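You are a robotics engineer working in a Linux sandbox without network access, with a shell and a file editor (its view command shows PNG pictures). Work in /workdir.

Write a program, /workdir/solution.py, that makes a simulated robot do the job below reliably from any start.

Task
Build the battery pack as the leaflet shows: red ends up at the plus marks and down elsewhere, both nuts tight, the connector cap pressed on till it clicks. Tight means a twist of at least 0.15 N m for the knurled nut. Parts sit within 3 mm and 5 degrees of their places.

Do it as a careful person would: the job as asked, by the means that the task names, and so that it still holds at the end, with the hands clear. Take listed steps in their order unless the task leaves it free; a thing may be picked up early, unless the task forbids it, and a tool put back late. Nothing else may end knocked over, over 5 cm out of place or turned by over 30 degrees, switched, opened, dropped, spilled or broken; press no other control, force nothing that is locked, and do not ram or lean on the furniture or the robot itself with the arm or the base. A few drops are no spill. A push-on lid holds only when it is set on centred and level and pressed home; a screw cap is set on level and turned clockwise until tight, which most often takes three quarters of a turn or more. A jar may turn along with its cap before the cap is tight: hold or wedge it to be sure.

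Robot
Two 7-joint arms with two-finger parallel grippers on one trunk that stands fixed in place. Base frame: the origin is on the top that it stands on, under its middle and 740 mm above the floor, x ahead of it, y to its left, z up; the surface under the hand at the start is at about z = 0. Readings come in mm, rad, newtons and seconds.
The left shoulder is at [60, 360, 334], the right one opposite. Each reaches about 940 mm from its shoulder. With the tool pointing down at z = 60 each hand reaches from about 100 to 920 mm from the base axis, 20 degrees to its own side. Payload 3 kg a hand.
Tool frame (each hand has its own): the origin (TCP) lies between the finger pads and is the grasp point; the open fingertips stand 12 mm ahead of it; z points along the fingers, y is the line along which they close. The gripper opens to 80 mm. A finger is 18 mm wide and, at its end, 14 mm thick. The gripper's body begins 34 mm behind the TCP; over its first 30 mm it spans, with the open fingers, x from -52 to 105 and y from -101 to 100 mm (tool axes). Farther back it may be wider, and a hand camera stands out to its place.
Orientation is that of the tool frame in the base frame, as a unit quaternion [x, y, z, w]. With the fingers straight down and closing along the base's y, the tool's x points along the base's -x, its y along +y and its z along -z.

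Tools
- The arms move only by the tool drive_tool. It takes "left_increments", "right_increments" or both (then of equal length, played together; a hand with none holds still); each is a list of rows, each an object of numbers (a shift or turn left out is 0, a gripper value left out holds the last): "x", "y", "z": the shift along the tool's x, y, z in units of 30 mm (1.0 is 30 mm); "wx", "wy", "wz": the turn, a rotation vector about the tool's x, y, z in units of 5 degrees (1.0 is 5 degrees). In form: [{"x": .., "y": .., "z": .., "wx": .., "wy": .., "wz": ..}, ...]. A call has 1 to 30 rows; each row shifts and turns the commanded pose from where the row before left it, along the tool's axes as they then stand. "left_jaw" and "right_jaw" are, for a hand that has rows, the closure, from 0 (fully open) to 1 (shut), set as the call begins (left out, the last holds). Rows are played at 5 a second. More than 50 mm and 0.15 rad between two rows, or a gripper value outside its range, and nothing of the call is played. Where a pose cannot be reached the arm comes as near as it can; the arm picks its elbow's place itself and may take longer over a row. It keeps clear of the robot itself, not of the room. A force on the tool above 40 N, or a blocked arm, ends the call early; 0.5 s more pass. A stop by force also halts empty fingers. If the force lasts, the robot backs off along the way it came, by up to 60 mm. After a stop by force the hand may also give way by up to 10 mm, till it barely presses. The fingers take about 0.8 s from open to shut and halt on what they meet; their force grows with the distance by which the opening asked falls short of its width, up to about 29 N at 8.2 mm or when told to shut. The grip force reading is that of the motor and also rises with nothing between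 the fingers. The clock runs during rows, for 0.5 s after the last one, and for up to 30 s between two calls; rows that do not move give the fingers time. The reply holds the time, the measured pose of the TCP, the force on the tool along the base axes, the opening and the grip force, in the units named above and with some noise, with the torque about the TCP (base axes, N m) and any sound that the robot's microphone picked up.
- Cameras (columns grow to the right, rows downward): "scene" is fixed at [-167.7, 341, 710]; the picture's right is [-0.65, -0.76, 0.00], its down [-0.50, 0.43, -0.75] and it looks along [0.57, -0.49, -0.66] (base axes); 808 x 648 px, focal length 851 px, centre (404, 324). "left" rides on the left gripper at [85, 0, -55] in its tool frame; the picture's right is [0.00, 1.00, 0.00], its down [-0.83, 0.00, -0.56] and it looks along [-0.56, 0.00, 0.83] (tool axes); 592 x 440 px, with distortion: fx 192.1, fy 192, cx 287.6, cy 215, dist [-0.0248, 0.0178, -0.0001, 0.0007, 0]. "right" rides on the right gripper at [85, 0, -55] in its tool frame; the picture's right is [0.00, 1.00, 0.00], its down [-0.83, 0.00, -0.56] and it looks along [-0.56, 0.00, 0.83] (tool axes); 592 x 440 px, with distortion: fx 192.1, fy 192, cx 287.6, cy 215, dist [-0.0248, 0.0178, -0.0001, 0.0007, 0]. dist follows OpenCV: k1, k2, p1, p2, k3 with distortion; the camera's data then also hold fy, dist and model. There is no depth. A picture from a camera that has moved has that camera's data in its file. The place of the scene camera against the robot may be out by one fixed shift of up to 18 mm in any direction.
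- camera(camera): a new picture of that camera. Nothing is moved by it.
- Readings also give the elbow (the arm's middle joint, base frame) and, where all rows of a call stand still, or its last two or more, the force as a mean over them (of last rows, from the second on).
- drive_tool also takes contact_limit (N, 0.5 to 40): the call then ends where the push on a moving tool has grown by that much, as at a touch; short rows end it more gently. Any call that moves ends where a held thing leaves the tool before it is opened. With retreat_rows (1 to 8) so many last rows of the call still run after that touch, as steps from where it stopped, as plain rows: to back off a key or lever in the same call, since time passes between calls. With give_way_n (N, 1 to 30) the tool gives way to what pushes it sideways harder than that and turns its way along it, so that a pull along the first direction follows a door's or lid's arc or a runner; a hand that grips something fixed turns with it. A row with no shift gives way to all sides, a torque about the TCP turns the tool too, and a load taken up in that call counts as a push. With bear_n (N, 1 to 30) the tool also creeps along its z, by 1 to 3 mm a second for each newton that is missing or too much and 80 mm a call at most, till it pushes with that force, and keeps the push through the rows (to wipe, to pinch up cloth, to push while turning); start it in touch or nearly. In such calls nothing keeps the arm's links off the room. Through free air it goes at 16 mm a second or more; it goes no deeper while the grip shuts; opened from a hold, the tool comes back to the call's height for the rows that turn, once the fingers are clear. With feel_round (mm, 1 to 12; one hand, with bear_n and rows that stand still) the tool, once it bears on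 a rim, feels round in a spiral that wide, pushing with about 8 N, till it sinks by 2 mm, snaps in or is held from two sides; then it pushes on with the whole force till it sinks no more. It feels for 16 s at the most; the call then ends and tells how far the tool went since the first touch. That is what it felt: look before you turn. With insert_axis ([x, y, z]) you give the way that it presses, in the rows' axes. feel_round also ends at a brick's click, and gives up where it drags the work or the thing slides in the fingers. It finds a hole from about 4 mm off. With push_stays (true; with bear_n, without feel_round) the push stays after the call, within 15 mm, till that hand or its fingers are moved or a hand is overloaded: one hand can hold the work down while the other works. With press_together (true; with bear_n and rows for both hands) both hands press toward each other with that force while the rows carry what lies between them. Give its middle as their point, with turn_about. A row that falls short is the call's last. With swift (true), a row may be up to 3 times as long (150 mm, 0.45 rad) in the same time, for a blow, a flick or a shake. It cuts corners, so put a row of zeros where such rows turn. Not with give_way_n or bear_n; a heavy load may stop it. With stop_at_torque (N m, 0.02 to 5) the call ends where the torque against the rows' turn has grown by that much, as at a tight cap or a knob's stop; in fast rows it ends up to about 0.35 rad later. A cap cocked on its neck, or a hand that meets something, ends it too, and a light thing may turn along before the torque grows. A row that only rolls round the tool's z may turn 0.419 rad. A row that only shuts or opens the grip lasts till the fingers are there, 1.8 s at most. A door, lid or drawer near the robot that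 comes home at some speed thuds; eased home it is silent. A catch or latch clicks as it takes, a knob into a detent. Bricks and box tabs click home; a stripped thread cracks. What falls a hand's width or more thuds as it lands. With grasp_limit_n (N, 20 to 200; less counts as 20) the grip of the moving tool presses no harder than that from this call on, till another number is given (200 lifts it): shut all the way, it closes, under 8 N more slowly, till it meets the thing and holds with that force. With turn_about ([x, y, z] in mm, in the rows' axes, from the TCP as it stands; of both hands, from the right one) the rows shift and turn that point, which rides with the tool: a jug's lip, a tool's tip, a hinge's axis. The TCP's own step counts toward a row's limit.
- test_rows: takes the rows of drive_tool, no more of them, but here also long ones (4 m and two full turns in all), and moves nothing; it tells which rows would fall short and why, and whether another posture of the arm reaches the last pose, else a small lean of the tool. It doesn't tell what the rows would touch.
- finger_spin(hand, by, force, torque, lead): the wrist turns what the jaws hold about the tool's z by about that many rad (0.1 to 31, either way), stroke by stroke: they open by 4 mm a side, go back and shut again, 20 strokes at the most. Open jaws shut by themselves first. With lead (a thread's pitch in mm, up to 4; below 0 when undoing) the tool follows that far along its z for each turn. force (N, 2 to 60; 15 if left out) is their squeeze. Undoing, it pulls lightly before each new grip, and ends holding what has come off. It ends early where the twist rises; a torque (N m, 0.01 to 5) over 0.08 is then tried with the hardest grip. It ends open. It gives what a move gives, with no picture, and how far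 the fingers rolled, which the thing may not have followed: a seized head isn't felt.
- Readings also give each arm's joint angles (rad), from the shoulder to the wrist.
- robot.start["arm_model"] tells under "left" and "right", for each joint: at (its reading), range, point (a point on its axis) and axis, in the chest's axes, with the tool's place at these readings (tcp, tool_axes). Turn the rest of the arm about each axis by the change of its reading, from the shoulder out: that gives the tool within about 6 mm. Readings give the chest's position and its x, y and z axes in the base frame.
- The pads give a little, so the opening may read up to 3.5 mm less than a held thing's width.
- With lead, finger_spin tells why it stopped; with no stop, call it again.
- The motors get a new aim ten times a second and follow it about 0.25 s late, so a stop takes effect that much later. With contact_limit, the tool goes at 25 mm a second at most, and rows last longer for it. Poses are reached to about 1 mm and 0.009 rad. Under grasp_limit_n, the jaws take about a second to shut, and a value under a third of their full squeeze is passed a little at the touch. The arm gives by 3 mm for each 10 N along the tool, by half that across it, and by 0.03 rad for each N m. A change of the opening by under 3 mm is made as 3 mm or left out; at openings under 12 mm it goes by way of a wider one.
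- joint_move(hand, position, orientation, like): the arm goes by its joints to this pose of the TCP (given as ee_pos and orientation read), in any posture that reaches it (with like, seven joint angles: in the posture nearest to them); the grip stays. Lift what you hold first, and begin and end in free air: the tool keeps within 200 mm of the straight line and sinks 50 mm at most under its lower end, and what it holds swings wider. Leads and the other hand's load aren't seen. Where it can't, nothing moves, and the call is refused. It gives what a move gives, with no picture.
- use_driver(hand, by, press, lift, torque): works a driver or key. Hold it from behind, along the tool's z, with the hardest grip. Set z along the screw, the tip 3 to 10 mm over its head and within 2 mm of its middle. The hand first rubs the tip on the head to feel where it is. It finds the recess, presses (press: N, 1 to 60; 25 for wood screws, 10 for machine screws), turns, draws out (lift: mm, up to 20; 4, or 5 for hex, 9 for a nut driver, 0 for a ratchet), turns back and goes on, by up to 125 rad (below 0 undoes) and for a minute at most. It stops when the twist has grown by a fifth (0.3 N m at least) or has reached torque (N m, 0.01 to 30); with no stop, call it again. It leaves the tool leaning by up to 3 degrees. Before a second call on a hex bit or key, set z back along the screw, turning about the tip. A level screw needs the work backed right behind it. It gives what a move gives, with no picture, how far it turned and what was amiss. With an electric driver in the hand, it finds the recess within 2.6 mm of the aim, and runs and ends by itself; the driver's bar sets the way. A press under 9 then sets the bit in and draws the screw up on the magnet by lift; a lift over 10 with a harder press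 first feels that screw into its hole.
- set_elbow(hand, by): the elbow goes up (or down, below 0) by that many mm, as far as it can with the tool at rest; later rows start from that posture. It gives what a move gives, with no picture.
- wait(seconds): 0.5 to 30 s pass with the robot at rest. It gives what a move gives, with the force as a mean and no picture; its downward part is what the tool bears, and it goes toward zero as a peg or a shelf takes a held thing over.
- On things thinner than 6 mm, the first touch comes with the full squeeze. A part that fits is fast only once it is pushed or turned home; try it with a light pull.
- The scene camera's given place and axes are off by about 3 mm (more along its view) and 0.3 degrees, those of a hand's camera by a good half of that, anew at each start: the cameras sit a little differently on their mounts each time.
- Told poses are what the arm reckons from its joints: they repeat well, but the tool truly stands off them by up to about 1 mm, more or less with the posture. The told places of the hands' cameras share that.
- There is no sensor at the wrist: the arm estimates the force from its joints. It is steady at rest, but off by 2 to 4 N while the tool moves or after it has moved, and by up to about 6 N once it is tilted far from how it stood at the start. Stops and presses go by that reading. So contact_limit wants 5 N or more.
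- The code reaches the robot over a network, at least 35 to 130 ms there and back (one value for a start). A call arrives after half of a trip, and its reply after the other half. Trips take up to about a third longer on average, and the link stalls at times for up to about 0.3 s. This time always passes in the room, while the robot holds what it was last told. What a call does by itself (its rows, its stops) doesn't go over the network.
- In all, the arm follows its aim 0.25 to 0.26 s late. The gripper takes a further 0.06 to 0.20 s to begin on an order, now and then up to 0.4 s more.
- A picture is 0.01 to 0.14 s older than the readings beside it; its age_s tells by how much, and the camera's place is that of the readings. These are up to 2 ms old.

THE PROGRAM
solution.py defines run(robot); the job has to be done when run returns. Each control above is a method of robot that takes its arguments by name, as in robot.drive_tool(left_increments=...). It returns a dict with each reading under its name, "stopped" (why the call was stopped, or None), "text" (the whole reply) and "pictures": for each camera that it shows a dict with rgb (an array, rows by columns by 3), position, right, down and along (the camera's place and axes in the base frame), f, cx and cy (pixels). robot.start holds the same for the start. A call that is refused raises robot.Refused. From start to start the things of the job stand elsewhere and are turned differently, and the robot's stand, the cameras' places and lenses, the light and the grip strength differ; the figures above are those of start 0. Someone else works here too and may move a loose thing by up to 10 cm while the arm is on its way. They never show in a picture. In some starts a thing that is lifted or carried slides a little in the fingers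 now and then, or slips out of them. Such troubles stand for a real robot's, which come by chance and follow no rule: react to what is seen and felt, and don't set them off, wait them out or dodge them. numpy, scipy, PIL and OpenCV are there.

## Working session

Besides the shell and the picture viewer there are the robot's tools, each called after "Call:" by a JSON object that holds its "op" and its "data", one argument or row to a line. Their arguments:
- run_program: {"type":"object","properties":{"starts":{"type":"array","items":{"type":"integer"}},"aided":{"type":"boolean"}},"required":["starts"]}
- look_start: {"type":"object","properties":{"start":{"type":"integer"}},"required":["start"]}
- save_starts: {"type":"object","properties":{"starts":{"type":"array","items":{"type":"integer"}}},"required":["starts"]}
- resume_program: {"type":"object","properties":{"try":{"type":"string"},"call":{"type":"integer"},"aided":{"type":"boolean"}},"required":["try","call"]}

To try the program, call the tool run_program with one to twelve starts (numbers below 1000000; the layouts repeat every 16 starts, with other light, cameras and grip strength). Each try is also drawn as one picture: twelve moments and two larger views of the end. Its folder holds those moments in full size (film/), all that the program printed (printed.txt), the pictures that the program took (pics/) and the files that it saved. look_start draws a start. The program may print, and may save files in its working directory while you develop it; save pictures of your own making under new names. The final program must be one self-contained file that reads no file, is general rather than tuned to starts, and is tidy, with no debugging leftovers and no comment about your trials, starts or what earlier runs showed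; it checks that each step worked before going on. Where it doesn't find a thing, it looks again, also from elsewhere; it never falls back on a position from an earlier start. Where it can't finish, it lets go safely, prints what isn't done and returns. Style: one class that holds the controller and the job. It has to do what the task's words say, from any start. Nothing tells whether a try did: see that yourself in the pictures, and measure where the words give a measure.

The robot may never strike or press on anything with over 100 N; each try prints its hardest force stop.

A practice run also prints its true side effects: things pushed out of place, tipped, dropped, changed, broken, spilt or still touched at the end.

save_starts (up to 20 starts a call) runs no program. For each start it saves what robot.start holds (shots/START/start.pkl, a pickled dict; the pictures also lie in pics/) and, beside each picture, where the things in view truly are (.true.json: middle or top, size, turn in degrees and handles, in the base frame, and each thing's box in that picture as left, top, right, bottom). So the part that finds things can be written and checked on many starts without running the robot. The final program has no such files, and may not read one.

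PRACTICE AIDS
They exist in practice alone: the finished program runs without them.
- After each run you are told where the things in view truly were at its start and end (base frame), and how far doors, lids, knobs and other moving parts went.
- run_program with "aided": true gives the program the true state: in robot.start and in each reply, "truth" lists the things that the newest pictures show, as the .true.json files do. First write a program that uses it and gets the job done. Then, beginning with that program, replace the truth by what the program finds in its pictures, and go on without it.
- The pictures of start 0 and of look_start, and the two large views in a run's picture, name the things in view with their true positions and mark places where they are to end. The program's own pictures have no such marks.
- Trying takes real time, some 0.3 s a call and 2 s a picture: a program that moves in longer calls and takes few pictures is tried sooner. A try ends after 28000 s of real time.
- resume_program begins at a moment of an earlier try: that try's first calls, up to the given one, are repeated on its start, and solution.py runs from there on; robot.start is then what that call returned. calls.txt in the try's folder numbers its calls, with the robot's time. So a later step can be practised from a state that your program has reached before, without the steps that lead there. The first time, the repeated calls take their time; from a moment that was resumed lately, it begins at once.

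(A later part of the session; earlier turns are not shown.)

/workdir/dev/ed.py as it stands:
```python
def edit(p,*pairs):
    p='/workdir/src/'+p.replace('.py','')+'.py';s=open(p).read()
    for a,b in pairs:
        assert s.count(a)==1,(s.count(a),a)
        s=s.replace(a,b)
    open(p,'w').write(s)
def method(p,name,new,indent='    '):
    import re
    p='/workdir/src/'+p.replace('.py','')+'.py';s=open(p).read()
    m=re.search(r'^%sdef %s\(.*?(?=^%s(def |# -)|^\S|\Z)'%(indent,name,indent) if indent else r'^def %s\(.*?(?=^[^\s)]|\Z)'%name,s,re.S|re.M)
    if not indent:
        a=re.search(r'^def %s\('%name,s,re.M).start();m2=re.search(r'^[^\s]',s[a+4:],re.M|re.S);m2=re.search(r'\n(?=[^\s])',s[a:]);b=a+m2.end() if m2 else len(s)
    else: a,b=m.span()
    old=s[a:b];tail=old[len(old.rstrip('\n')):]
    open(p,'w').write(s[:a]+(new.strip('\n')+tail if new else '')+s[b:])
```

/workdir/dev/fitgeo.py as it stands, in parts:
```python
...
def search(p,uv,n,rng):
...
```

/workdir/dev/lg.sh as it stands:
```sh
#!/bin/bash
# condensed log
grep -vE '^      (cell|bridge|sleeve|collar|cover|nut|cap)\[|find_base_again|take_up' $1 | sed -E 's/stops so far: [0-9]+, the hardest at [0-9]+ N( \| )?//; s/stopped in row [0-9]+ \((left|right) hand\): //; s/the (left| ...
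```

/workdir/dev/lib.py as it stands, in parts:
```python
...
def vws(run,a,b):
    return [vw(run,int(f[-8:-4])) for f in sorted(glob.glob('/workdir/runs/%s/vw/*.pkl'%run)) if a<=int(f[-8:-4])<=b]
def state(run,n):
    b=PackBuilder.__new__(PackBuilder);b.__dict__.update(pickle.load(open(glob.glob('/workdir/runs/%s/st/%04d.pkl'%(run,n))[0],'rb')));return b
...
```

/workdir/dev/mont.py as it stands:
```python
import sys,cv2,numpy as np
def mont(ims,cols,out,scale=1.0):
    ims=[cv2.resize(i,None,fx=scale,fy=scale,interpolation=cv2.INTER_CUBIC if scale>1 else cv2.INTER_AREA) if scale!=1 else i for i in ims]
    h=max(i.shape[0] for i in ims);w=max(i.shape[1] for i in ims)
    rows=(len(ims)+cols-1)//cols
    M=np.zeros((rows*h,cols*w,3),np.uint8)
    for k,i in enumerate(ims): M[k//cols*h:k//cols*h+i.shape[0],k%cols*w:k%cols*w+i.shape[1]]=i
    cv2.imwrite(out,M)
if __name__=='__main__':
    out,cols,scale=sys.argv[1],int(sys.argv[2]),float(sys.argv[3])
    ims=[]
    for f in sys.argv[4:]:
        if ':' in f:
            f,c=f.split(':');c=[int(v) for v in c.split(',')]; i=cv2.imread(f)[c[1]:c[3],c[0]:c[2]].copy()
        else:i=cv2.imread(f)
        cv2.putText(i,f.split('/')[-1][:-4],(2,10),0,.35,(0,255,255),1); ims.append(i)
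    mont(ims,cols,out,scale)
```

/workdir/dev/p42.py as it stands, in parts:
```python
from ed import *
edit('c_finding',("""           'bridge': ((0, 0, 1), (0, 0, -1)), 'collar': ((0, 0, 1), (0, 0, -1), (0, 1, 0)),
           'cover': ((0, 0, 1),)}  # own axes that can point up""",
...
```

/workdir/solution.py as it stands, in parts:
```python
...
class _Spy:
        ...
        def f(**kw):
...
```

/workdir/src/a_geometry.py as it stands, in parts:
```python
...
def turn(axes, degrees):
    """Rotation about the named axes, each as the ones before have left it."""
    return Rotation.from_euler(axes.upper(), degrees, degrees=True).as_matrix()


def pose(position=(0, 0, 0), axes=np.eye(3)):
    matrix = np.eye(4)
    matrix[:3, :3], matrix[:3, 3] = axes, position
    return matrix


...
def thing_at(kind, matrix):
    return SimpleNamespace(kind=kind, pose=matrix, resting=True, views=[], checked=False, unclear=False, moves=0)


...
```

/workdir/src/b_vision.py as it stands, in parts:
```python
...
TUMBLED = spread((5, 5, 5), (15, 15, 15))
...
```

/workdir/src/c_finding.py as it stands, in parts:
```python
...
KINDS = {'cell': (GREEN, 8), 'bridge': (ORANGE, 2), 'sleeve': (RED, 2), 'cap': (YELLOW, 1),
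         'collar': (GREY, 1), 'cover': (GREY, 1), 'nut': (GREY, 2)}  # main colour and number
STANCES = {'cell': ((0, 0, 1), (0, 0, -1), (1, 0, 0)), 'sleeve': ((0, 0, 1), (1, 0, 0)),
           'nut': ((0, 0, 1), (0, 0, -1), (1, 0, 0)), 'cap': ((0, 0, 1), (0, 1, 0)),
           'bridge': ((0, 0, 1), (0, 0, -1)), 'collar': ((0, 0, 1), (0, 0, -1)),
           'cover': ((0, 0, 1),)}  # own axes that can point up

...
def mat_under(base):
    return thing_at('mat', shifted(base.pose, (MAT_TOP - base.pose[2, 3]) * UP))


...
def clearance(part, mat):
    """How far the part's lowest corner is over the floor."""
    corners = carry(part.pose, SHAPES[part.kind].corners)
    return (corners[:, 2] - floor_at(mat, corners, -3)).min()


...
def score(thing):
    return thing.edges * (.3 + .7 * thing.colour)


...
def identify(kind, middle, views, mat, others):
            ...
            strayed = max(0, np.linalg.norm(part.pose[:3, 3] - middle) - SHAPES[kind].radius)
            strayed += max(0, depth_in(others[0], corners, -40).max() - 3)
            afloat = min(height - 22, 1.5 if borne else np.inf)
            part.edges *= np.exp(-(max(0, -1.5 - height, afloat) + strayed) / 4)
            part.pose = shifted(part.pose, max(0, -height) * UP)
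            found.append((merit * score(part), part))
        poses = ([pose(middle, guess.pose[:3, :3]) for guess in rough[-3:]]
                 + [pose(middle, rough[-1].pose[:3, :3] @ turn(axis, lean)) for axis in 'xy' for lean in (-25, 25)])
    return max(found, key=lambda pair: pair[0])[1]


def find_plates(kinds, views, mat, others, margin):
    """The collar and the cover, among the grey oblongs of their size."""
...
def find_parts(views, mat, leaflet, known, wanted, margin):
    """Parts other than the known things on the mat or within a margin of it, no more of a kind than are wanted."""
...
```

Call:
{"op": "resume_program", "data": {
  "try": "runs/033_start17",
  "call": 823,
  "aided": true
}}

```text
start 17: the program ran to its end; ended at 2785 s after 803 calls; force stops 0; side effects: none; picture: runs/034_start17/film.png
truly, at the start (base frame, mm): lithium cell middle [362.0, 178.0, 47.0], turned -90.0 degrees; lithium cell middle [376.0, 225.0, 33.0], turned 179.0 degrees; lithium cell middle [480.0, 83.0, 33.0], turned 41.0 degrees; lithium cell middle [424.0, 132.0, 47.0], turned 120.0 degrees; lithium cell middle [362.0, 86.0, 47.0], turned -170.0 degrees; lithium cell middle [424.0, 86.0, 47.0], turned -100.0 degrees; lithium cell middle [438.0, -2.0, 47.0], turned 46.0 degrees; lithium cell middle [397.0, 49.0, 47.0], turned 177.0 degrees; rod sleeve middle [241.0, 155.0, 29.0], turned -34.0 degrees; contact bridge middle [199.0, -16.0, 18.0], turned -33.0 degrees; rod sleeve middle [315.0, 207.0, 29.0], turned -126.0 degrees; contact bridge middle [247.0, -322.0, 22.0], turned -164.0 degrees; cell collar middle [430.0, -268.0, 24.0], turned -90.0 degrees; pack cover middle [344.0, -272.0, 25.0], turned -90.0 degrees; knurled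 nut middle [284.0, 60.0, 21.0], turned -38.0 degrees; knurled nut middle [283.0, -15.0, 21.0], turned -54.0 degrees
truly, at the end (base frame, mm): lithium cell middle [328.0, -81.0, 52.0], turned -49.0 degrees; lithium cell middle [328.0, -105.0, 52.0], turned -23.0 degrees; lithium cell middle [328.0, -58.0, 52.0], turned -49.0 degrees; lithium cell middle [328.0, -35.0, 52.0], turned -178.0 degrees; contact bridge middle [340.0, -93.0, 92.0], turned 0.0 degrees; contact bridge middle [340.0, -47.0, 92.0], turned 180.0 degrees; cell collar middle [340.0, -70.0, 80.0], turned -90.0 degrees; pack cover middle [340.0, -70.0, 93.0], turned -91.0 degrees; knurled nut middle [340.0, -10.0, 103.0], turned -163.0 degrees; knurled nut middle [340.0, -130.0, 103.0], turned -85.0 degrees; connector cap middle [340.0, -158.0, 39.0], turned -90.0 degrees; orange crew t-shirt middle [98.0, -650.0, 30.0], its own corners (two of the hem, then the upper outer ends) [[21.0, -629.0, 2.0], [87.0, -679.0, 5.0], [86.0, -736.0, 1.0], [43.0, -561.0, 1.0]], the middle of its top edge [197.0, -675.0, 9.0], 18% lying open; battery kit leaflet middle [613.0, -80.0, 133.0], turned -92.0 degrees; cell holder middle [340.0, -84.0, 60.0], turned -90.0 degrees; folded orange t-shirt middle [90.0, -1073.0, 31.0], turned -89.0 degrees; battery kit board middle [340.0, -70.0, 13.0], turned -90.0 degrees
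t=2785 / the cell has slipped out of the fingers / the nut has not become tight / The pack is built.
```

```bash
cd /workdir; dev/lg.sh runs/034_start17/log.txt | grep -v "test:\|held \|fit_in.fit" | cut -c1-150 | head -110
```

```text
[806 1202s left] recover
[806 1202s left] withdraw
[823 1226s left] examine collar[0. 0. 39.5] 0.45
 near_place collar s0.13 e0.23 d[4.8 -5. 6.8 -11.3 0.9 -0.1] true-est [-103.2 12.9 -52.9]
[823 1226s left] survey 
[848 1259s left] inspect collar[238.6 -62.6 32. ] up[0 0 -1.]
 base [340.3 -69.9 40.5 0 0.1 -90.1] missing {'bridge': 1} clutter 30646
[854 1299s left] survey 
 base [340.7 -69.8 40.5 0 0.1 -90. ] missing {'bridge': 1} clutter 7289
[880 1329s left] survey 
[926 1386s left] inspect bridge[192.2 -17. 7.5] up[0 0. 1.]
 base [340.6 -69.9 40.5 0 0.1 -90.1] missing {'bridge': 1} clutter 24134
[939 1435s left] withdraw
[946 1452s right] survey 
 base [340.2 -70.3 40.6 0 0.1 -90.1] missing {'bridge': 1} clutter 22791
[992 1486s right] check_beneath collar[0. 0. 39.5]
 judge.fit cell e0.27 c0.08 s0.10 d[0.3 0.2 0. 0. 0 0 ] true-est [22. -0.4 -0.1]
 judge.fit cell e0.64 c0.95 s0.61 d[-0.4 -0.4 0 0. 0 0 ] true-est [-0.4 0.3 -0.1]
 judge.fit cell e0.69 c0.75 s0.57 d[-0.6 -0.2 0 0 0 0 ] true-est [-0.1 0 -0.1]
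 judge.fit cell e0.57 c0.80 s0.49 d[-0.5 0.1 0 0. 0 0 ] true-est [-0.3 0.7 0 ]
 judge.fit cell e0.65 c0.96 s0.64 d[-0.8 0. 0 0 0 0. ] true-est [0. 0.8 0 ]
 judge.fit cell e0.65 c0.96 s0.63 d[-0.2 -0.1 0 0 0 0. ] true-est [-0.5 1. 0 ]
 judge.fit cell e0.61 c0.79 s0.52 d[-0.4 -0.3 0 0 0 0 ] true-est [-0.3 0.1 0 ]
 judge.fit cell e0.62 c0.81 s0.54 d[-0.3 0 0 0 0 0 ] true-est [-0.5 0.9 0. ]
 judge.fit sleeve e0.79 c0.95 s0.77 d[-0.4 0.1 0 0. 0 0 ] true-est [0. 0.2 0.4]
 judge.fit sleeve e0.70 c0.89 s0.65 d[-0.5 -0.4 0 0. 0. 0 ] true-est [-0.7 0.8 0.5]
[1006 1537s right] survey 
[1031 1559s right] inspect cell[285.9 -57.5 37.1] up[0.9 0 0.5]
 base [340.2 -70.3 40.6 0 0.1 -90.1] missing {'bridge': 1} clutter 6544
[1037 1599s right] survey 
 base [340.3 -70.3 40.6 0 0.1 -90. ] missing {'bridge': 1} clutter 22928
[1080 1632s right] withdraw
[1087 1677s left] survey 
 base [340.6 -70.2 40.5 0 0.1 -90.1] missing {'bridge': 1} clutter 25211
[1135 1710s left] pick collar[243.5 -62.1 33.7] up[0. -0.5 -0.9] grip([237.4 -62.3 44.1] 97/4 w52 o64 c5.1) 
[1135 1710s left] inspect collar[243.5 -62.1 33.7] up[0. -0.5 -0.9]
[1143 1750s left] pick collar[243.3 -62.1 33.6] up[0. -0.5 -0.9] grip([237.3 -62.3 44. ] 97/4 w52 o64 c5.1) 
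 pick.refit collar e0.73 c0.84 s0.65 d[0. 0.1 -0.4 0.1 -0.1 0. ] true-est [-1.3 0. 0.7]
[1157 1781s left] put_down [420. -260. 24.]
 drive_ [420.1 -260.4 36.3] F [0.1, 2.3, 1.2] w 51.7 touch
 put_down.refit collar e0.70 c0.75 s0.58 d[0.9 0.2 0 0 0 0.4] true-est [-0.9 -0.2 0. ]
[1167 1796s left] pick cell[295. -57.8 41.1] up[0.9 -0.1 0.4] grip([297. -57.9 45.9] 178/-3 w18 o30 c5.4) 
[1167 1796s left] inspect cell[295. -57.8 41.1] up[0.9 -0.1 0.4]
[1175 1809s left] pick cell[295. -57.5 42.4] up[0.9 0 0.5] grip([296.8 -57.5 43.3] 178/-2 w18 o30 c4.4) 
 pick.refit cell e0.61 c0.68 s0.48 d[0.1 0.2 0.2 -0.1 -0.2 0.1] true-est [-9.2 0.3 -5.5]
[1187 1837s left] put_down [240. 140. 46.5]
Setback: the cell has slipped out of the fingers
[1189 1841s left] recover
[1189 1841s left] withdraw
[1206 1866s left] examine cell[-34.5 -11.5 11.5] 0.45
 near_place cell s0.32 e0.39 d[9.7 -0.2 6. 1.3 15.1 -0.2] true-est [12.5 -0.5 -6.1]
[1206 1866s left] survey 
[1231 1891s left] inspect bridge[191. -15.8 16.1] up[0.1 -0.3 1. ]
 base [340.3 -69.8 40.5 -0.1 0.1 -90. ] missing {} clutter 21755
[1237 1923s left] withdraw
[1246 1938s right] pick cell[241.7 145. 46.5] up[0 0. 1.] grip([241.7 145. 81. ] 125/0 w18 o30 c0.0) 
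 pick.refit cell e0.77 c0.91 s0.72 d[0.1 -0.9 0 0 0. 0. ] true-est [-0.8 0.8 0.5]
[1260 1955s right] fit_in cell[-34.5 -11.5 11.5] [328.9 -35.3 63.1]
[1272 1971s right] confirm cell[-34.5 -11.5 11.5]
 judge.fit cell e0.78 c0.94 s0.75 d[0.7 -0.9 0 0 0. 0. ] true-est [-0.4 1.6 -0.1]
[1273 1971s right] check_beneath collar[0. 0. 39.5]
 judge.fit cell e0.73 c0.94 s0.70 d[-0.3 0 0 0 0 0. ] true-est [0.6 0.7 -0.1]
 judge.fit cell e0.65 c0.93 s0.62 d[-0.4 -0.6 0 0. 0 0 ] true-est [-0.3 0.3 -0.1]
 judge.fit cell e0.65 c0.77 s0.55 d[-0.5 -0.3 0 0 0 0. ] true-est [-0.2 0. -0.1]
 judge.fit cell e0.60 c0.76 s0.50 d[-0.6 0. 0 0. 0 0 ] true-est [0 0.7 0 ]
 judge.fit cell e0.67 c0.96 s0.65 d[-0.6 -0.1 0 0 0 0 ] true-est [0. 0.8 -0.1]
 judge.fit cell e0.65 c0.96 s0.63 d[-0.3 -0.2 0 0 0 0. ] true-est [-0.3 1. 0 ]
 judge.fit cell e0.63 c0.77 s0.53 d[-0.1 -0.4 0 0 0 0. ] true-est [-0.5 0.1 0 ]
 judge.fit cell e0.66 c0.80 s0.57 d[-0.4 -0.1 0 0 0 0 ] true-est [-0.2 0.8 0. ]
 judge.fit sleeve e0.75 c0.95 s0.72 d[-0.4 0 0. 0 0 0. ] true-est [0.1 0.3 0.4]
 judge.fit sleeve e0.74 c0.89 s0.68 d[-0.3 -0.5 0. 0. 0 0 ] true-est [-0.7 0.7 0.5]
[1289 1993s right] pick collar[420.9 -259.8 24. ] up[0 0. -1.] grip([421.3 -318.8 29.6] -89/54 w52 o64 c3.9) 
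 pick.refit collar e0.81 c0.80 s0.69 d[-0.4 -0.8 0 0. 0 -0.1] true-est [-0.5 0.6 0. ]
[1300 2018s right] put_down [420. -420. 69.7]
 drive_ [443.8 -420.2 124.3] F [-0.5, 3.1, 4.0] w 51.9 touch
 put_down.refit collar e0.78 c0.91 s0.73 d[3.1 -2.1 0 0 0 -1.4] true-est [0.1 0.1 0. ]
[1313 2040s right] pick collar[480.9 -422.1 10. ] up[0 0. 1.] grip([480.9 -422.1 13.5] -1/0 w52 o64 c0.0) 
 pick.refit collar e0.66 c0.92 s0.62 d[0.2 -0.4 0. 0. 0. -0.5] true-est [-0.2 0.5 0 ]
[1323 2060s right] fit_in collar[0. 0. 39.5] [340.2 -70.2 80.1]
 drive_ [340.2 -70.2 116.9] F [0.2, 1.0, -0.7] w 51.7 touch
 drive_* [340.3 -70.3 83.5] F [-0.1, 0.7, 3.8] w 51.7 went: [-0.1, -0.8, 0.1] | sank
 drive_ [340.3 -70.1 83.4] F [1.0, 0.4, 3.6] w 51.7 touch
[1336 2083s right] confirm collar[0. 0. 39.5]
 judge.fit collar e0.47 c0.87 s0.42 d[0.2 -0.6 0 0 0 0 ] true-est [-0.4 -0.2 0 ]
[1337 2083s right] withdraw
[1346 2095s left] pick bridge[247.4 -322.6 21.5] up[0 0. 1.] grip([247.4 -322.6 34.8] -163/-15 w13 o25 c0.3) 
 pick.refit bridge e0.76 c0.88 s0.70 d[-0.1 0.3 0. 0. 0 0. ] true-est [-0.3 0.3 0.5]
[1358 2113s left] fit_in bridge[-23. 0. 52.] [340.3 -47.2 92.6]
 drive_ [341.8 -47.5 104. ] F [-0.7, 1.1, 0.9] w 13.1 touch
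[1370 2126s left] confirm bridge[-23. 0. 52.]
 judge.fit bridge e0.46 c0.83 s0.41 d[1.6 -0.5 0. 0 0. 0 ] true-est [-1. -0.6 -0.6]
[1373 2126s left] pick bridge[194.4 -15.7 9.6] up[-0.1 -0.3 -1. ] grip([190.9 -15.8 20.5] 154/15 w42 o54 c0.9) 
[1373 2126s left] inspect bridge[194.4 -15.7 9.6] up[-0.1 -0.3 -1. ]
[1381 2140s left] pick bridge[194.3 -15.7 9.6] up[-0.1 -0.3 -1. ] grip([190.8 -15.8 20.6] 154/15 w42 o54 c0.9) 
 pick.refit bridge e0.79 c0.85 s0.70 d[-0.4 -0.2 -3.9 -0.5 0.2 0.2] true-est [-3.9 -0.1 10.3]
[1392 2169s left] put_down [260. -240. 21.2]
 put_down.refit bridge e0.39 c0.50 s0.25 d[-4.4 -2.1 0. 0 0. 1.2] true-est [5.4 2.1 0.8]
[1402 2183s left] inspect bridge[255.6 -242.1 21.2] up[0. 0. -1.]
[1410 2194s left] pick bridge[261.3 -239.8 21.5] up[0. 0. 1.] grip([261.3 -239.8 33. ] -89/0 w13 o25 c0.0) 
 pick.refit bridge e0.75 c0.89 s0.69 d[0.3 -0.2 0. 0 0. -0.1] true-est [-0.6 0 0.5]
[1422 2216s left] fit_in bridge[23. 0. 52.] [340.4 -92.9 92.5]
 drive_ [341.3 -93. 102.8] F [-0.8, -0.8, 0.4] w 13.1 touch
[1432 2227s left] confirm bridge[23. 0. 52.]
 judge.fit bridge e0.46 c0.86 s0.41 d[-0.4 0.3 0 0. 0. 0. ] true-est [0.9 -0.4 -0.5]
[1435 2227s left] pick cover[344.6 -272.2 25.1] up[0 0 1.] grip([344.6 -272.2 28.1] -89/0 w52 o64 c0.0) 
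 pick.refit cover e0.67 c0.71 s0.53 d[0.3 -0.2 0. 0 0. 0. ] true-est [-0.8 0.4 -0.1]
[1444 2242s left] fit_in cover[0. 0. 52.5] [340.4 -69.9 93. ]
 drive_ [340.2 -70.2 96.5] F [0.5, -0.8, 1.0] w 50.9 touch
[1453 2253s left] confirm cover[0. 0. 52.5]
 judge.fit cover e0.77 c0.75 s0.63 d[-0.1 -0.4 0 0. 0 0 ] true-est [-0.3 0.3 0 ]
```

```bash
cd /workdir/dev; cat > p44.py <<'E'
from ed import *
edit('c_finding',("""           'bridge': ((0, 0, 1), (0, 0, -1)), 'collar': ((0, 0, 1), (0, 0, -1)),
           'cover': ((0, 0, 1),)}  # own axes that can point up""",
"""           'bridge': ((0, 0, 1),), 'collar': ((0, 0, 1), (0, 0, -1)), 'cover': ((0, 0, 1),)}"""),
("STANCES = {","# The part's own axes that can point up.\nSTANCES = {"),
("""    return max(found, key=lambda pair: pair[0])[1]


def find_plates""","""    best = max(found, key=lambda pair: pair[0])[1]
    if kind == 'bridge' and not best.resting:  # upside down it shows the same plate, but no knob
        flipped = fit(thing_at(kind, best.pose @ pose((0, 0, -10.9), turn('x', 180))), views, TUMBLED, others)
        flipped.resting = False
        if score(flipped) > 1.25 * score(best) and clearance(flipped, mat) > -2:
            return flipped
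    return best


def find_plates"""))
E
python p44.py; cat > t38.py <<'E'
from lib import *
import re
_fit=fit
def fit(*a,**k):
    r=_fit(*a,**k)
    if sys._getframe(1).f_code.co_name=='identify' and r.kind=='bridge' and r.pose[2,2]<0: print('   flipped %.2f best %.2f'%(score(r),score(sys._getframe(1).f_locals['best'])),end='')
    return r
for run in sys.argv[1:]:
    L=open('/workdir/runs/%s/log.txt'%run).read();a=int(re.search(r'\[(\d+) .*\] survey',L)[1]);b=int(re.search(r'\[(\d+) .*\] (inspect|pick)',L)[1])
    B=state(run,min(int(f[-8:-4]) for f in glob.glob('/workdir/runs/%s/st/*.pkl'%run)));V=[v for v in vws(run,a-16,b) if v.hand=='left']
    T={(t['name'],tuple(t['centre'])):t for v in V for t in v.truth}.values();w={k:0 for k in KINDS};w.update(bridge=2,collar=1,cover=1);t0=time.time()
    known=[B.base]+[p for p in B.parts if p.kind in('cell','sleeve')]
    P=find_parts(V,mat_under(B.base),B.leaflet,known,w,110);out=[]
    for p in P:
        c=[t for t in T if t['name'].endswith(p.kind)];t=min(c,key=lambda t:np.linalg.norm(t['centre']-p.pose[:3,3])) if c else None
        out.append('%s s%.2f err%.1f tilt %d/%s'%(p.kind,score(p),np.linalg.norm(t['centre']-p.pose[:3,3]) if t else -1,np.degrees(np.arccos(np.clip(p.pose[2,2],-1,1))),t and t['tilt']))
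    print('\n',run,'%.0fs'%(time.time()-t0),' | '.join(out),flush=True)
E
(OMP_NUM_THREADS=1 timeout 560 python t38.py 027_start1 027_start3 027_start4 027_start5 027_start8 027_start9 027_start11 > /tmp/a.txt 2>&1 &  OMP_NUM_THREADS=1 timeout 560 python t38.py 027_start14 026_start0 026_start13 026_start15 024_start6 024_start10 024_start12 > /tmp/b.txt 2>&1; wait); cat /tmp/a.txt /tmp/b.txt | cut -c1-220
```

```text
 027_start1 36s bridge s0.53 err1.1 tilt 0/0 | bridge s0.38 err0.7 tilt 21/22 | cover s0.47 err1.2 tilt 0/0 | collar s0.40 err1.7 tilt 0/0

 027_start3 28s bridge s0.55 err1.0 tilt 26/25 | bridge s0.51 err0.6 tilt 0/0 | collar s0.54 err0.4 tilt 0/0 | cover s0.52 err0.6 tilt 0/0

 027_start4 34s bridge s0.66 err1.0 tilt 0/0 | bridge s0.50 err1.1 tilt 26/28 | collar s0.53 err0.9 tilt 0/0 | cover s0.50 err1.0 tilt 0/0

 027_start5 28s bridge s0.56 err0.1 tilt 22/24 | bridge s0.48 err0.6 tilt 0/0 | collar s0.59 err0.7 tilt 0/0 | cover s0.52 err0.1 tilt 0/0

 027_start8 28s bridge s0.43 err0.6 tilt 0/0 | bridge s0.41 err0.6 tilt 0/0 | collar s0.67 err0.4 tilt 0/0 | cover s0.56 err0.4 tilt 0/0

 027_start9 28s bridge s0.49 err0.7 tilt 20/22 | bridge s0.46 err0.7 tilt 0/0 | cover s0.49 err0.3 tilt 0/0 | collar s0.47 err2.6 tilt 0/0

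 027_start11 32s bridge s0.67 err1.4 tilt 0/0 | bridge s0.43 err1.2 tilt 0/0 | collar s0.58 err1.3 tilt 0/0 | cover s0.58 err1.4 tilt 0/0

 027_start14 30s bridge s0.50 err1.1 tilt 19/20 | bridge s0.46 err1.2 tilt 0/0 | collar s0.67 err1.2 tilt 0/0 | cover s0.56 err1.2 tilt 0/0

 026_start0 29s bridge s0.44 err0.8 tilt 0/0 | bridge s0.33 err1.2 tilt 0/0 | collar s0.62 err0.5 tilt 0/0 | cover s0.49 err0.5 tilt 0/0

 026_start13 34s bridge s0.47 err0.7 tilt 25/27 | bridge s0.40 err0.8 tilt 0/0 | collar s0.53 err1.0 tilt 0/0 | cover s0.44 err0.5 tilt 0/0

 026_start15 36s bridge s0.43 err0.9 tilt 0/0 | bridge s0.39 err1.1 tilt 0/0 | collar s0.63 err0.7 tilt 0/0 | cover s0.53 err0.6 tilt 0/0

 024_start6 34s bridge s0.63 err0.4 tilt 19/20 | bridge s0.54 err0.7 tilt 0/0 | collar s0.69 err0.2 tilt 0/0 | cover s0.53 err0.3 tilt 0/0

 024_start10 32s bridge s0.55 err0.5 tilt 0/0 | bridge s0.49 err0.6 tilt 0/0 | collar s0.50 err0.5 tilt 0/0 | cover s0.45 err0.2 tilt 0/0

 024_start12 33s bridge s0.45 err0.6 tilt 0/0 | cover s0.47 err0.1 tilt 0/0 | collar s0.46 err0.9 tilt 0/0
```

```bash
cd /workdir; dev/lg.sh runs/034_start17/log.txt | grep -v "test:\|held \|fit_in.fit" | cut -c1-190 | awk '/fit_in nut/{p=1} p' | head -50
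```

```text
[1465 2268s left] fit_in nut[-60. 0. 62.5] [340.5 -9.9 107.6]
 drive_ [341. -10.6 116.3] F [-0.5, 2.2, -4.4] w 19.2 touch
[1474 2278s left] tighten nut[-60. 0. 62.5]
 finger [340.2 -8.8 116.5] F [-0.6, -0.7, 0.2] w 31.0 fingers rolled: 16.581 | strokes: 6
Setback: the nut has not become tight
[1476 2338s left] recover
[1476 2338s left] withdraw
[1493 2371s left] keep_upright 
[1493 2371s left] examine nut[-60. 0. 62.5] 0.45
 near_place nut s0.76 e0.79 d[-0.1 -0.5 3.1 -0.1 -0.5 0 ] true-est [-0.3 -0.3 -0.2]
[1499 2385s left] tighten nut[-60. 0. 62.5]
 finger [339.8 -9.3 111.7] F [-1.3, 0.6, 0.1] w 51.1 fingers rolled: 19.722 | strokes: 7
 finger [339.8 -9.2 110.9] F [0.5, 1.0, 0.3] w 30.8 fingers rolled: 2.443 | strokes: 3 | stopped: it turns too hard, or the strokes slip, at about 0.23 N m
[1502 2481s left] confirm nut[-60. 0. 62.5]
 judge.fit nut e0.72 c0.86 s0.64 d[-0.2 -0.2 0 0. 0. 0 ] true-est [-0.2 -0.6 -0.1]
[1503 2481s left] survey 
 base [340.2 -69.3 40.6 -0.1 0.1 -90.2] missing {} clutter 38759
[1531 2506s left] pick nut[283.4 -15.2 21. ] up[0. 0 1.] grip([283.4 -15.2 30. ] 155/25 w20 o32 c0.8) 
 pick.refit nut e0.69 c0.92 s0.66 d[-0.3 0.2 0 0 0 0. ] true-est [-0.1 0 0 ]
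[1540 2539s left] put_down [420. -240. 21.]
 drive_ [420.4 -240.6 29.4] F [0.2, 0.4, 0.5] w 19.2 touch
 put_down.refit nut e0.70 c0.90 s0.65 d[0.7 -0.9 0. 0. 0. 0. ] true-est [-0.7 -0.1 0 ]
[1552 2554s left] pick nut[420.7 -240.9 21. ] up[0 0. 1.] grip([420.7 -240.9 28. ] 118/0 w19 o31 c0.0) 
 pick.refit nut e0.69 c0.89 s0.64 d[0.1 0.3 0 0. 0. 0. ] true-est [-0.8 -0.4 0. ]
[1561 2569s left] fit_in nut[60. 0. 62.5] [340.1 -129.4 107.5]
 drive_ [339.8 -129.3 114.9] F [0.0, -0.6, -0.1] w 18.8 touch
[1571 2579s left] tighten nut[60. 0. 62.5]
 finger [339.9 -129.2 112.5] F [0.6, 0.2, -0.7] w 31.0 fingers rolled: 19.722 | strokes: 7
 finger [339.8 -128.8 110. ] F [-1.7, 0.4, 0.9] w 30.0 fingers rolled: 15.708 | strokes: 6
 finger [339.5 -128.9 110.3] F [-0.6, -0.3, -0.9] w 31.2 fingers rolled: 4.992 | strokes: 4 | stopped: it turns too hard, or the strokes slip, at about 0.24 N m
[1575 2743s left] confirm nut[60. 0. 62.5]
 judge.fit nut e0.83 c0.89 s0.76 d[0.2 -0.2 0 0 0. 0. ] true-est [-0.3 -0.4 0. ]
[1578 2743s left] pick cap[226.6 -163.1 21.5] up[0. 0 1.] grip([226.6 -163.1 30.2] -103/30 w21 o33 c1.2) 
 pick.refit cap e0.75 c0.76 s0.63 d[0. -0.3 0 0 0 -0.1]
[1588 2760s left] fit_in cap[88. 0. -1.5] [339.9 -157.3 39. ]
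 drive_ [339.6 -158.6 49. ] F [-1.9, 0.7, 2.2] w 20.9 touch
[1598 2773s left] press_home cap[88. 0. -1.5]
 drive_ [340. -158.3 47.8] F [-2.2, 2.0, 10.5] w 20.9 heard: snap
[1605 2781s left] withdraw
The pack is built.
```

```bash
cd /workdir; ls; ls dev; wc -l src/*; cat dev/build.sh; cat dev/wrap.py
```

```text
__pycache__
dev
pics
runs
shots
solution.py
src
start0
v
build.sh
c1.py
cal0.pkl
cal1.pkl
cal10.pkl
cal2.pkl
cal4.pkl
cal6.pkl
cal7.pkl
cal8.pkl
dry.py
e1.py
e10.py
e2.py
e3.py
e4.py
e5.py
e6.py
e7.py
e8.py
e9.py
ed.py
fitgeo.py
g1.py
g2.py
geo.py
kin.py
l.txt
lg.sh
lib.py
mont.py
o1.txt
o2.txt
p40.py
p41.py
p42.py
p43.py
p44.py
s0.py
solution_027.py
t1.py
t10.py
t11.py
t12.py
t13.py
t14.py
t15.py
t2.py
t20.py
t21.py
t22.py
t23.py
t24.py
t25.py
t26.py
t27.py
t28.py
t29.py
t3.py
t30.py
t31.py
t32.py
t33.py
t34.py
t35.py
t36.py
t37.py
t38.py
t4.py
t5.py
t6.py
t7.py
t8.py
t9.py
world0.pkl
world1.pkl
world10.pkl
world2.pkl
world4.pkl
world6.pkl
world7.pkl
world8.pkl
wrap.py
xbase.py
  201 src/a_geometry.py
  233 src/b_vision.py
  375 src/c_finding.py
  368 src/d_planning.py
  728 src/e_job.py
 1905 total
#!/bin/bash
# build.sh [final | RESUME-pickle]
cd /workdir; cat src/[a-e]_*.py > solution.py
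if [ "$1" != final ]; then cat dev/wrap.py >> solution.py; [ -n "$1" ] && sed -i "s#^RESUME = None#RESUME = '$(realpath $1)'#" solution.py; fi
python -m py_compile solution.py && wc -l solution.py


# ================================================================ DEV WRAPPER
import sys, os, pickle, time, traceback, functools
np.set_printoptions(precision=1, suppress=True, linewidth=220)
RESUME = None
_T0 = time.time()
DROPS = 0
HOOK = ''
class _Spy:
    def __init__(s, r): s._r = r; s.n = 0; s.t = 0; s.truth = []; s.quiet = 0
    def __getattr__(s, k):
        a = getattr(s._r, k)
        if k not in ('drive_tool', 'camera', 'test_rows', 'joint_move', 'finger_spin', 'wait', 'set_elbow'): return a
        def f(**kw):
            s.n += 1
            if time.time() - _T0 > 2700: raise TimeoutError('dev wall clock')
            try: r = a(**kw)
            except Exception as e:
                print('      !! refused', k, str(e)[:200]); raise
            s.t = r.get('time', s.t)
            if r.get('truth'): s.truth = r['truth']
            t = [l for l in r['text'].split('\n') if l and not l.startswith(('time', 'left_', 'right_', 'chest', 'head pan')) and 'joints allow' not in l and not l.startswith('stops so far')]
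            if k == 'test_rows':
                if 'fall short' in r['text']: print('      test:', ' | '.join(t)[:170])
            elif k != 'camera' and (t or 'contact_limit' in kw or 'bear_n' in kw):
                h = _B.hand; t = ' | '.join(t).split('; the commanded')[0].replace('the force on the tool changed by as much as was asked', 'touch')
                print('      %s%s' % (k[:6], '*' if 'bear_n' in kw else ''), np.array(r[h + '_ee_pos']), 'F', r[h + '_ft_force'], 'w', r[h + '_width'], t[:260])
            return r
        return f
def _tw(M): return np.r_[M[:3, 3], np.degrees(Rotation.from_matrix(M[:3, :3]).as_rotvec())]
def _d(A, B): return np.r_[(A - B)[:3, 3], np.degrees(Rotation.from_matrix(A[:3, :3] @ B[:3, :3].T).as_rotvec())]
def _hd(M): return '%s %d/%d' % (M[:3, 3], np.degrees(heading(M)), np.degrees(np.arcsin(np.clip(M[2, 0], -1, 1))))
def _err(t):
    c = [np.array(x['centre']) for x in _S.truth if x['name'].endswith(t.kind)]
    return ' true-est %s' % min((x - t.pose[:3, 3] for x in c), key=np.linalg.norm) if c else ''
def _desc(a):
    if isinstance(a, np.ndarray) and a.shape == (4, 4): return str(a[:3, 3])
    if hasattr(a, 'opening'): return 'grip(%s w%.0f o%d c%.1f)' % (_hd(a.tool), a.width, a.opening, a.cost)
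    if hasattr(a, 'kind'): return '%s%s' % (a.kind, a.pose[:3, 3]) + ('' if hasattr(a, 'filled') else ' up%s' % a.pose[2, :3])
    return str(a) if isinstance(a, (str, int, float)) else ''
_shots = []
def _overlay(v, t, label, others=(), size=240, pad=40):
    uv = project(v, carry(t.pose, SHAPES[t.kind].corners)); c = (uv.max(0) + uv.min(0)) / 2; s = size / ((uv.max(0) - uv.min(0)).max() + pad)
    M = np.array([[s, 0, size / 2 - s * c[0]], [0, s, size / 2 - s * c[1]]]); im = cv2.warpAffine(np.clip(v.image[:, :, ::-1], 0, 255).astype(np.uint8), M, (size, size), flags=cv2.INTER_CUBIC); im = (255 * (im / 255.) ** (1 / 1.3)).astype(np.uint8)
    P, D = visible_edges(v, t, others)
    if len(P):
        o, pl, _ = match_edges(v, P, D, 1.5)
        for u, k in zip(project(v, P), pl * np.exp(-(o / .9) ** 2)): cv2.circle(im, tuple(np.round((M @ np.r_[u, 1]) * 16).astype(int).tolist()), 16, (0, 255, 0) if k > .4 else (255, 0, 255), -1, cv2.LINE_AA, 4)
    cv2.putText(im, label, (3, 14), 0, .45, (255, 255, 255), 1, cv2.LINE_AA); os.makedirs('ov', exist_ok=True); cv2.imwrite('ov/%04d_%s.jpg' % (_S.n, label.split()[1]), im)
def _watch(name):
    f = globals()[name]
    def g(thing, views, freedom, others=(), *a, **k):
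        r = f(thing, views, freedom, others, *a, **k); who = sys._getframe(1).f_code.co_name
        if who in ('pick', 'put_down', 'fit_in', 'judge', 'find_base_again'):
            print('    %s.%s %s e%.2f c%.2f s%.2f d%s%s' % (who, name, r.kind, r.edges, r.colour, score(r), _d(r.pose, thing.pose), _err(r)))
            if who != 'find_base_again' and (who != 'look_at_load' or freedom[2] < 1): _overlay(views[min(1, len(views) - 1)], r, '%d %s %.2f' % (_S.n, who, score(r)), others)
        return r
    globals()[name] = g
def _trace(name):
    f = getattr(PackBuilder, name)
    def g(s, *a, **k):
        if name == 'clear_the_way': _save(s)
        else: print('[%d %.0fs cpu%.0f %s] %s' % (_S.n, _S.t, time.process_time(), s.hand, name), *map(_desc, a))
        r = f(s, *a, **k)
        if name in ('survey', 'inspect'):
            for p in (s.parts if name == 'survey' else a[:1]): print('     ', _desc(p), 'rest' if p.resting else 'TUMBLED', 's%.2f' % score(p) if hasattr(p, 'edges') else '')
            if name == 'survey': print('      base', _tw(s.base.pose), 'missing', {k: v for k, v in s.missing().items() if v}, 'clutter', len(s.clutter))
        return r
    setattr(PackBuilder, name, g)
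def _save(s):
    os.makedirs('st', exist_ok=True); d = {k: v for k, v in s.__dict__.items() if k not in ('robot', 'reply')}
    d['parts'] = [SimpleNamespace(**{**p.__dict__, 'views': [] if p.resting else p.views}) for p in s.parts]
    pickle.dump(d, open('st/%04d.pkl' % _S.n, 'wb'))
_inf = in_fingers
def in_fingers(part, view, tool, others):
    r = _inf(part, view, tool, others); print('    held %s s%.2f d%s%s' % (r.kind, score(r), _d(r.pose, part.pose), _err(r))); _overlay(view, r, '%d held %.2f' % (_S.n, score(r)), others); return r
_pic = PackBuilder.picture
def _picture(s):
    v = _pic(s); os.makedirs('vw', exist_ok=True)
    pickle.dump(dict(hand=v.hand, pose=v.pose, dist=v.dist, focal=v.focal, centre=v.centre, tool=s.tool(), width=s.reading('width'), held=s.held, colours=cv2.imencode('.png', v.colours)[1], image=cv2.imencode('.jpg', np.clip(v.image, 0, 255).astype(np.uint8), [1, 97])[1], truth=_S.truth), open('vw/%04d.pkl' % _S.n, 'wb'))
    return v
PackBuilder.picture = _picture
_np = near_place
def near_place(e, views, others):
    r = _np(e, views, others); print('    near_place %s s%.2f e%.2f d%s%s' % (r.kind, score(r), r.edges, _d(r.pose, e.pose), _err(r))); _overlay(views[0], r, '%d near%d %.2f' % (_S.n, e.pose[0, 3] + e.pose[1, 3], score(r)), others); return r
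near_place.__globals__['near_place'] = near_place
_bring = PackBuilder.bring; _count = {}; _rng = None
def _dropping(s, target):
    global _rng
    v = _bring(s, target); k = s.held.kind
    if DROPS and sys._getframe(1).f_code.co_name == 'fit_in':
        _rng = _rng or np.random.default_rng(int(abs(s.base.pose[0, 3]) * 1000)); _count[k] = _count.get(k, 0) + 1
        if _count[k] in ((3, 8) if k == 'cell' else (1,)):
            by = _rng.normal(size=3) * [1, 1, 0] * _rng.choice([0, 4, 15]); print('DROP', k, by)
            s.drive([shifted(s.aim, by)]); g, s.held = s.held, None; s.set_jaws(min(80, g.width + 12)); s.held = g; s.set_jaws(0)
    return v
PackBuilder.bring = _dropping
def _upset():
    f = PackBuilder.advance; c = []
    def g(s, u): c.append(1); return f(s, u or len(c) == 1)
    PackBuilder.advance = g
def run(robot):
    global _S, _B
    out = sys.stdout; sys.stdout = open('log.txt', 'w', buffering=1)
    _S = _Spy(robot)
    for n in ('fit', 'refit'): _watch(n)
    for n in 'begin survey inspect take_up pick fit_in put_down recover set_aside confirm examine tighten press_home keep_upright check_beneath look_at_base clear_the_way withdraw'.split(): _trace(n)
    if RESUME:
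        _B = PackBuilder.__new__(PackBuilder); _B.__dict__.update(pickle.load(open(RESUME, 'rb'))); _B.robot = _S; _B.__dict__.setdefault('shaken', False); _S.n = int(RESUME[-8:-4]); _B.reply = _S.wait(seconds=.5); exec(HOOK)
    else: _B = PackBuilder(_S)
    try: _B.build()
    except Exception: traceback.print_exc(file=sys.stdout)
    sys.stdout.flush(); L = open('log.txt').read().split('\n')
    print('t=%.0f' % _S.t, *[l[:110] for l in [l[9:70] for l in L if l.startswith('Setback')][:7] + [l for l in L if l.startswith(('Not fit', 'The pack', 'Traceback'))]], sep=' / ', file=out)
```

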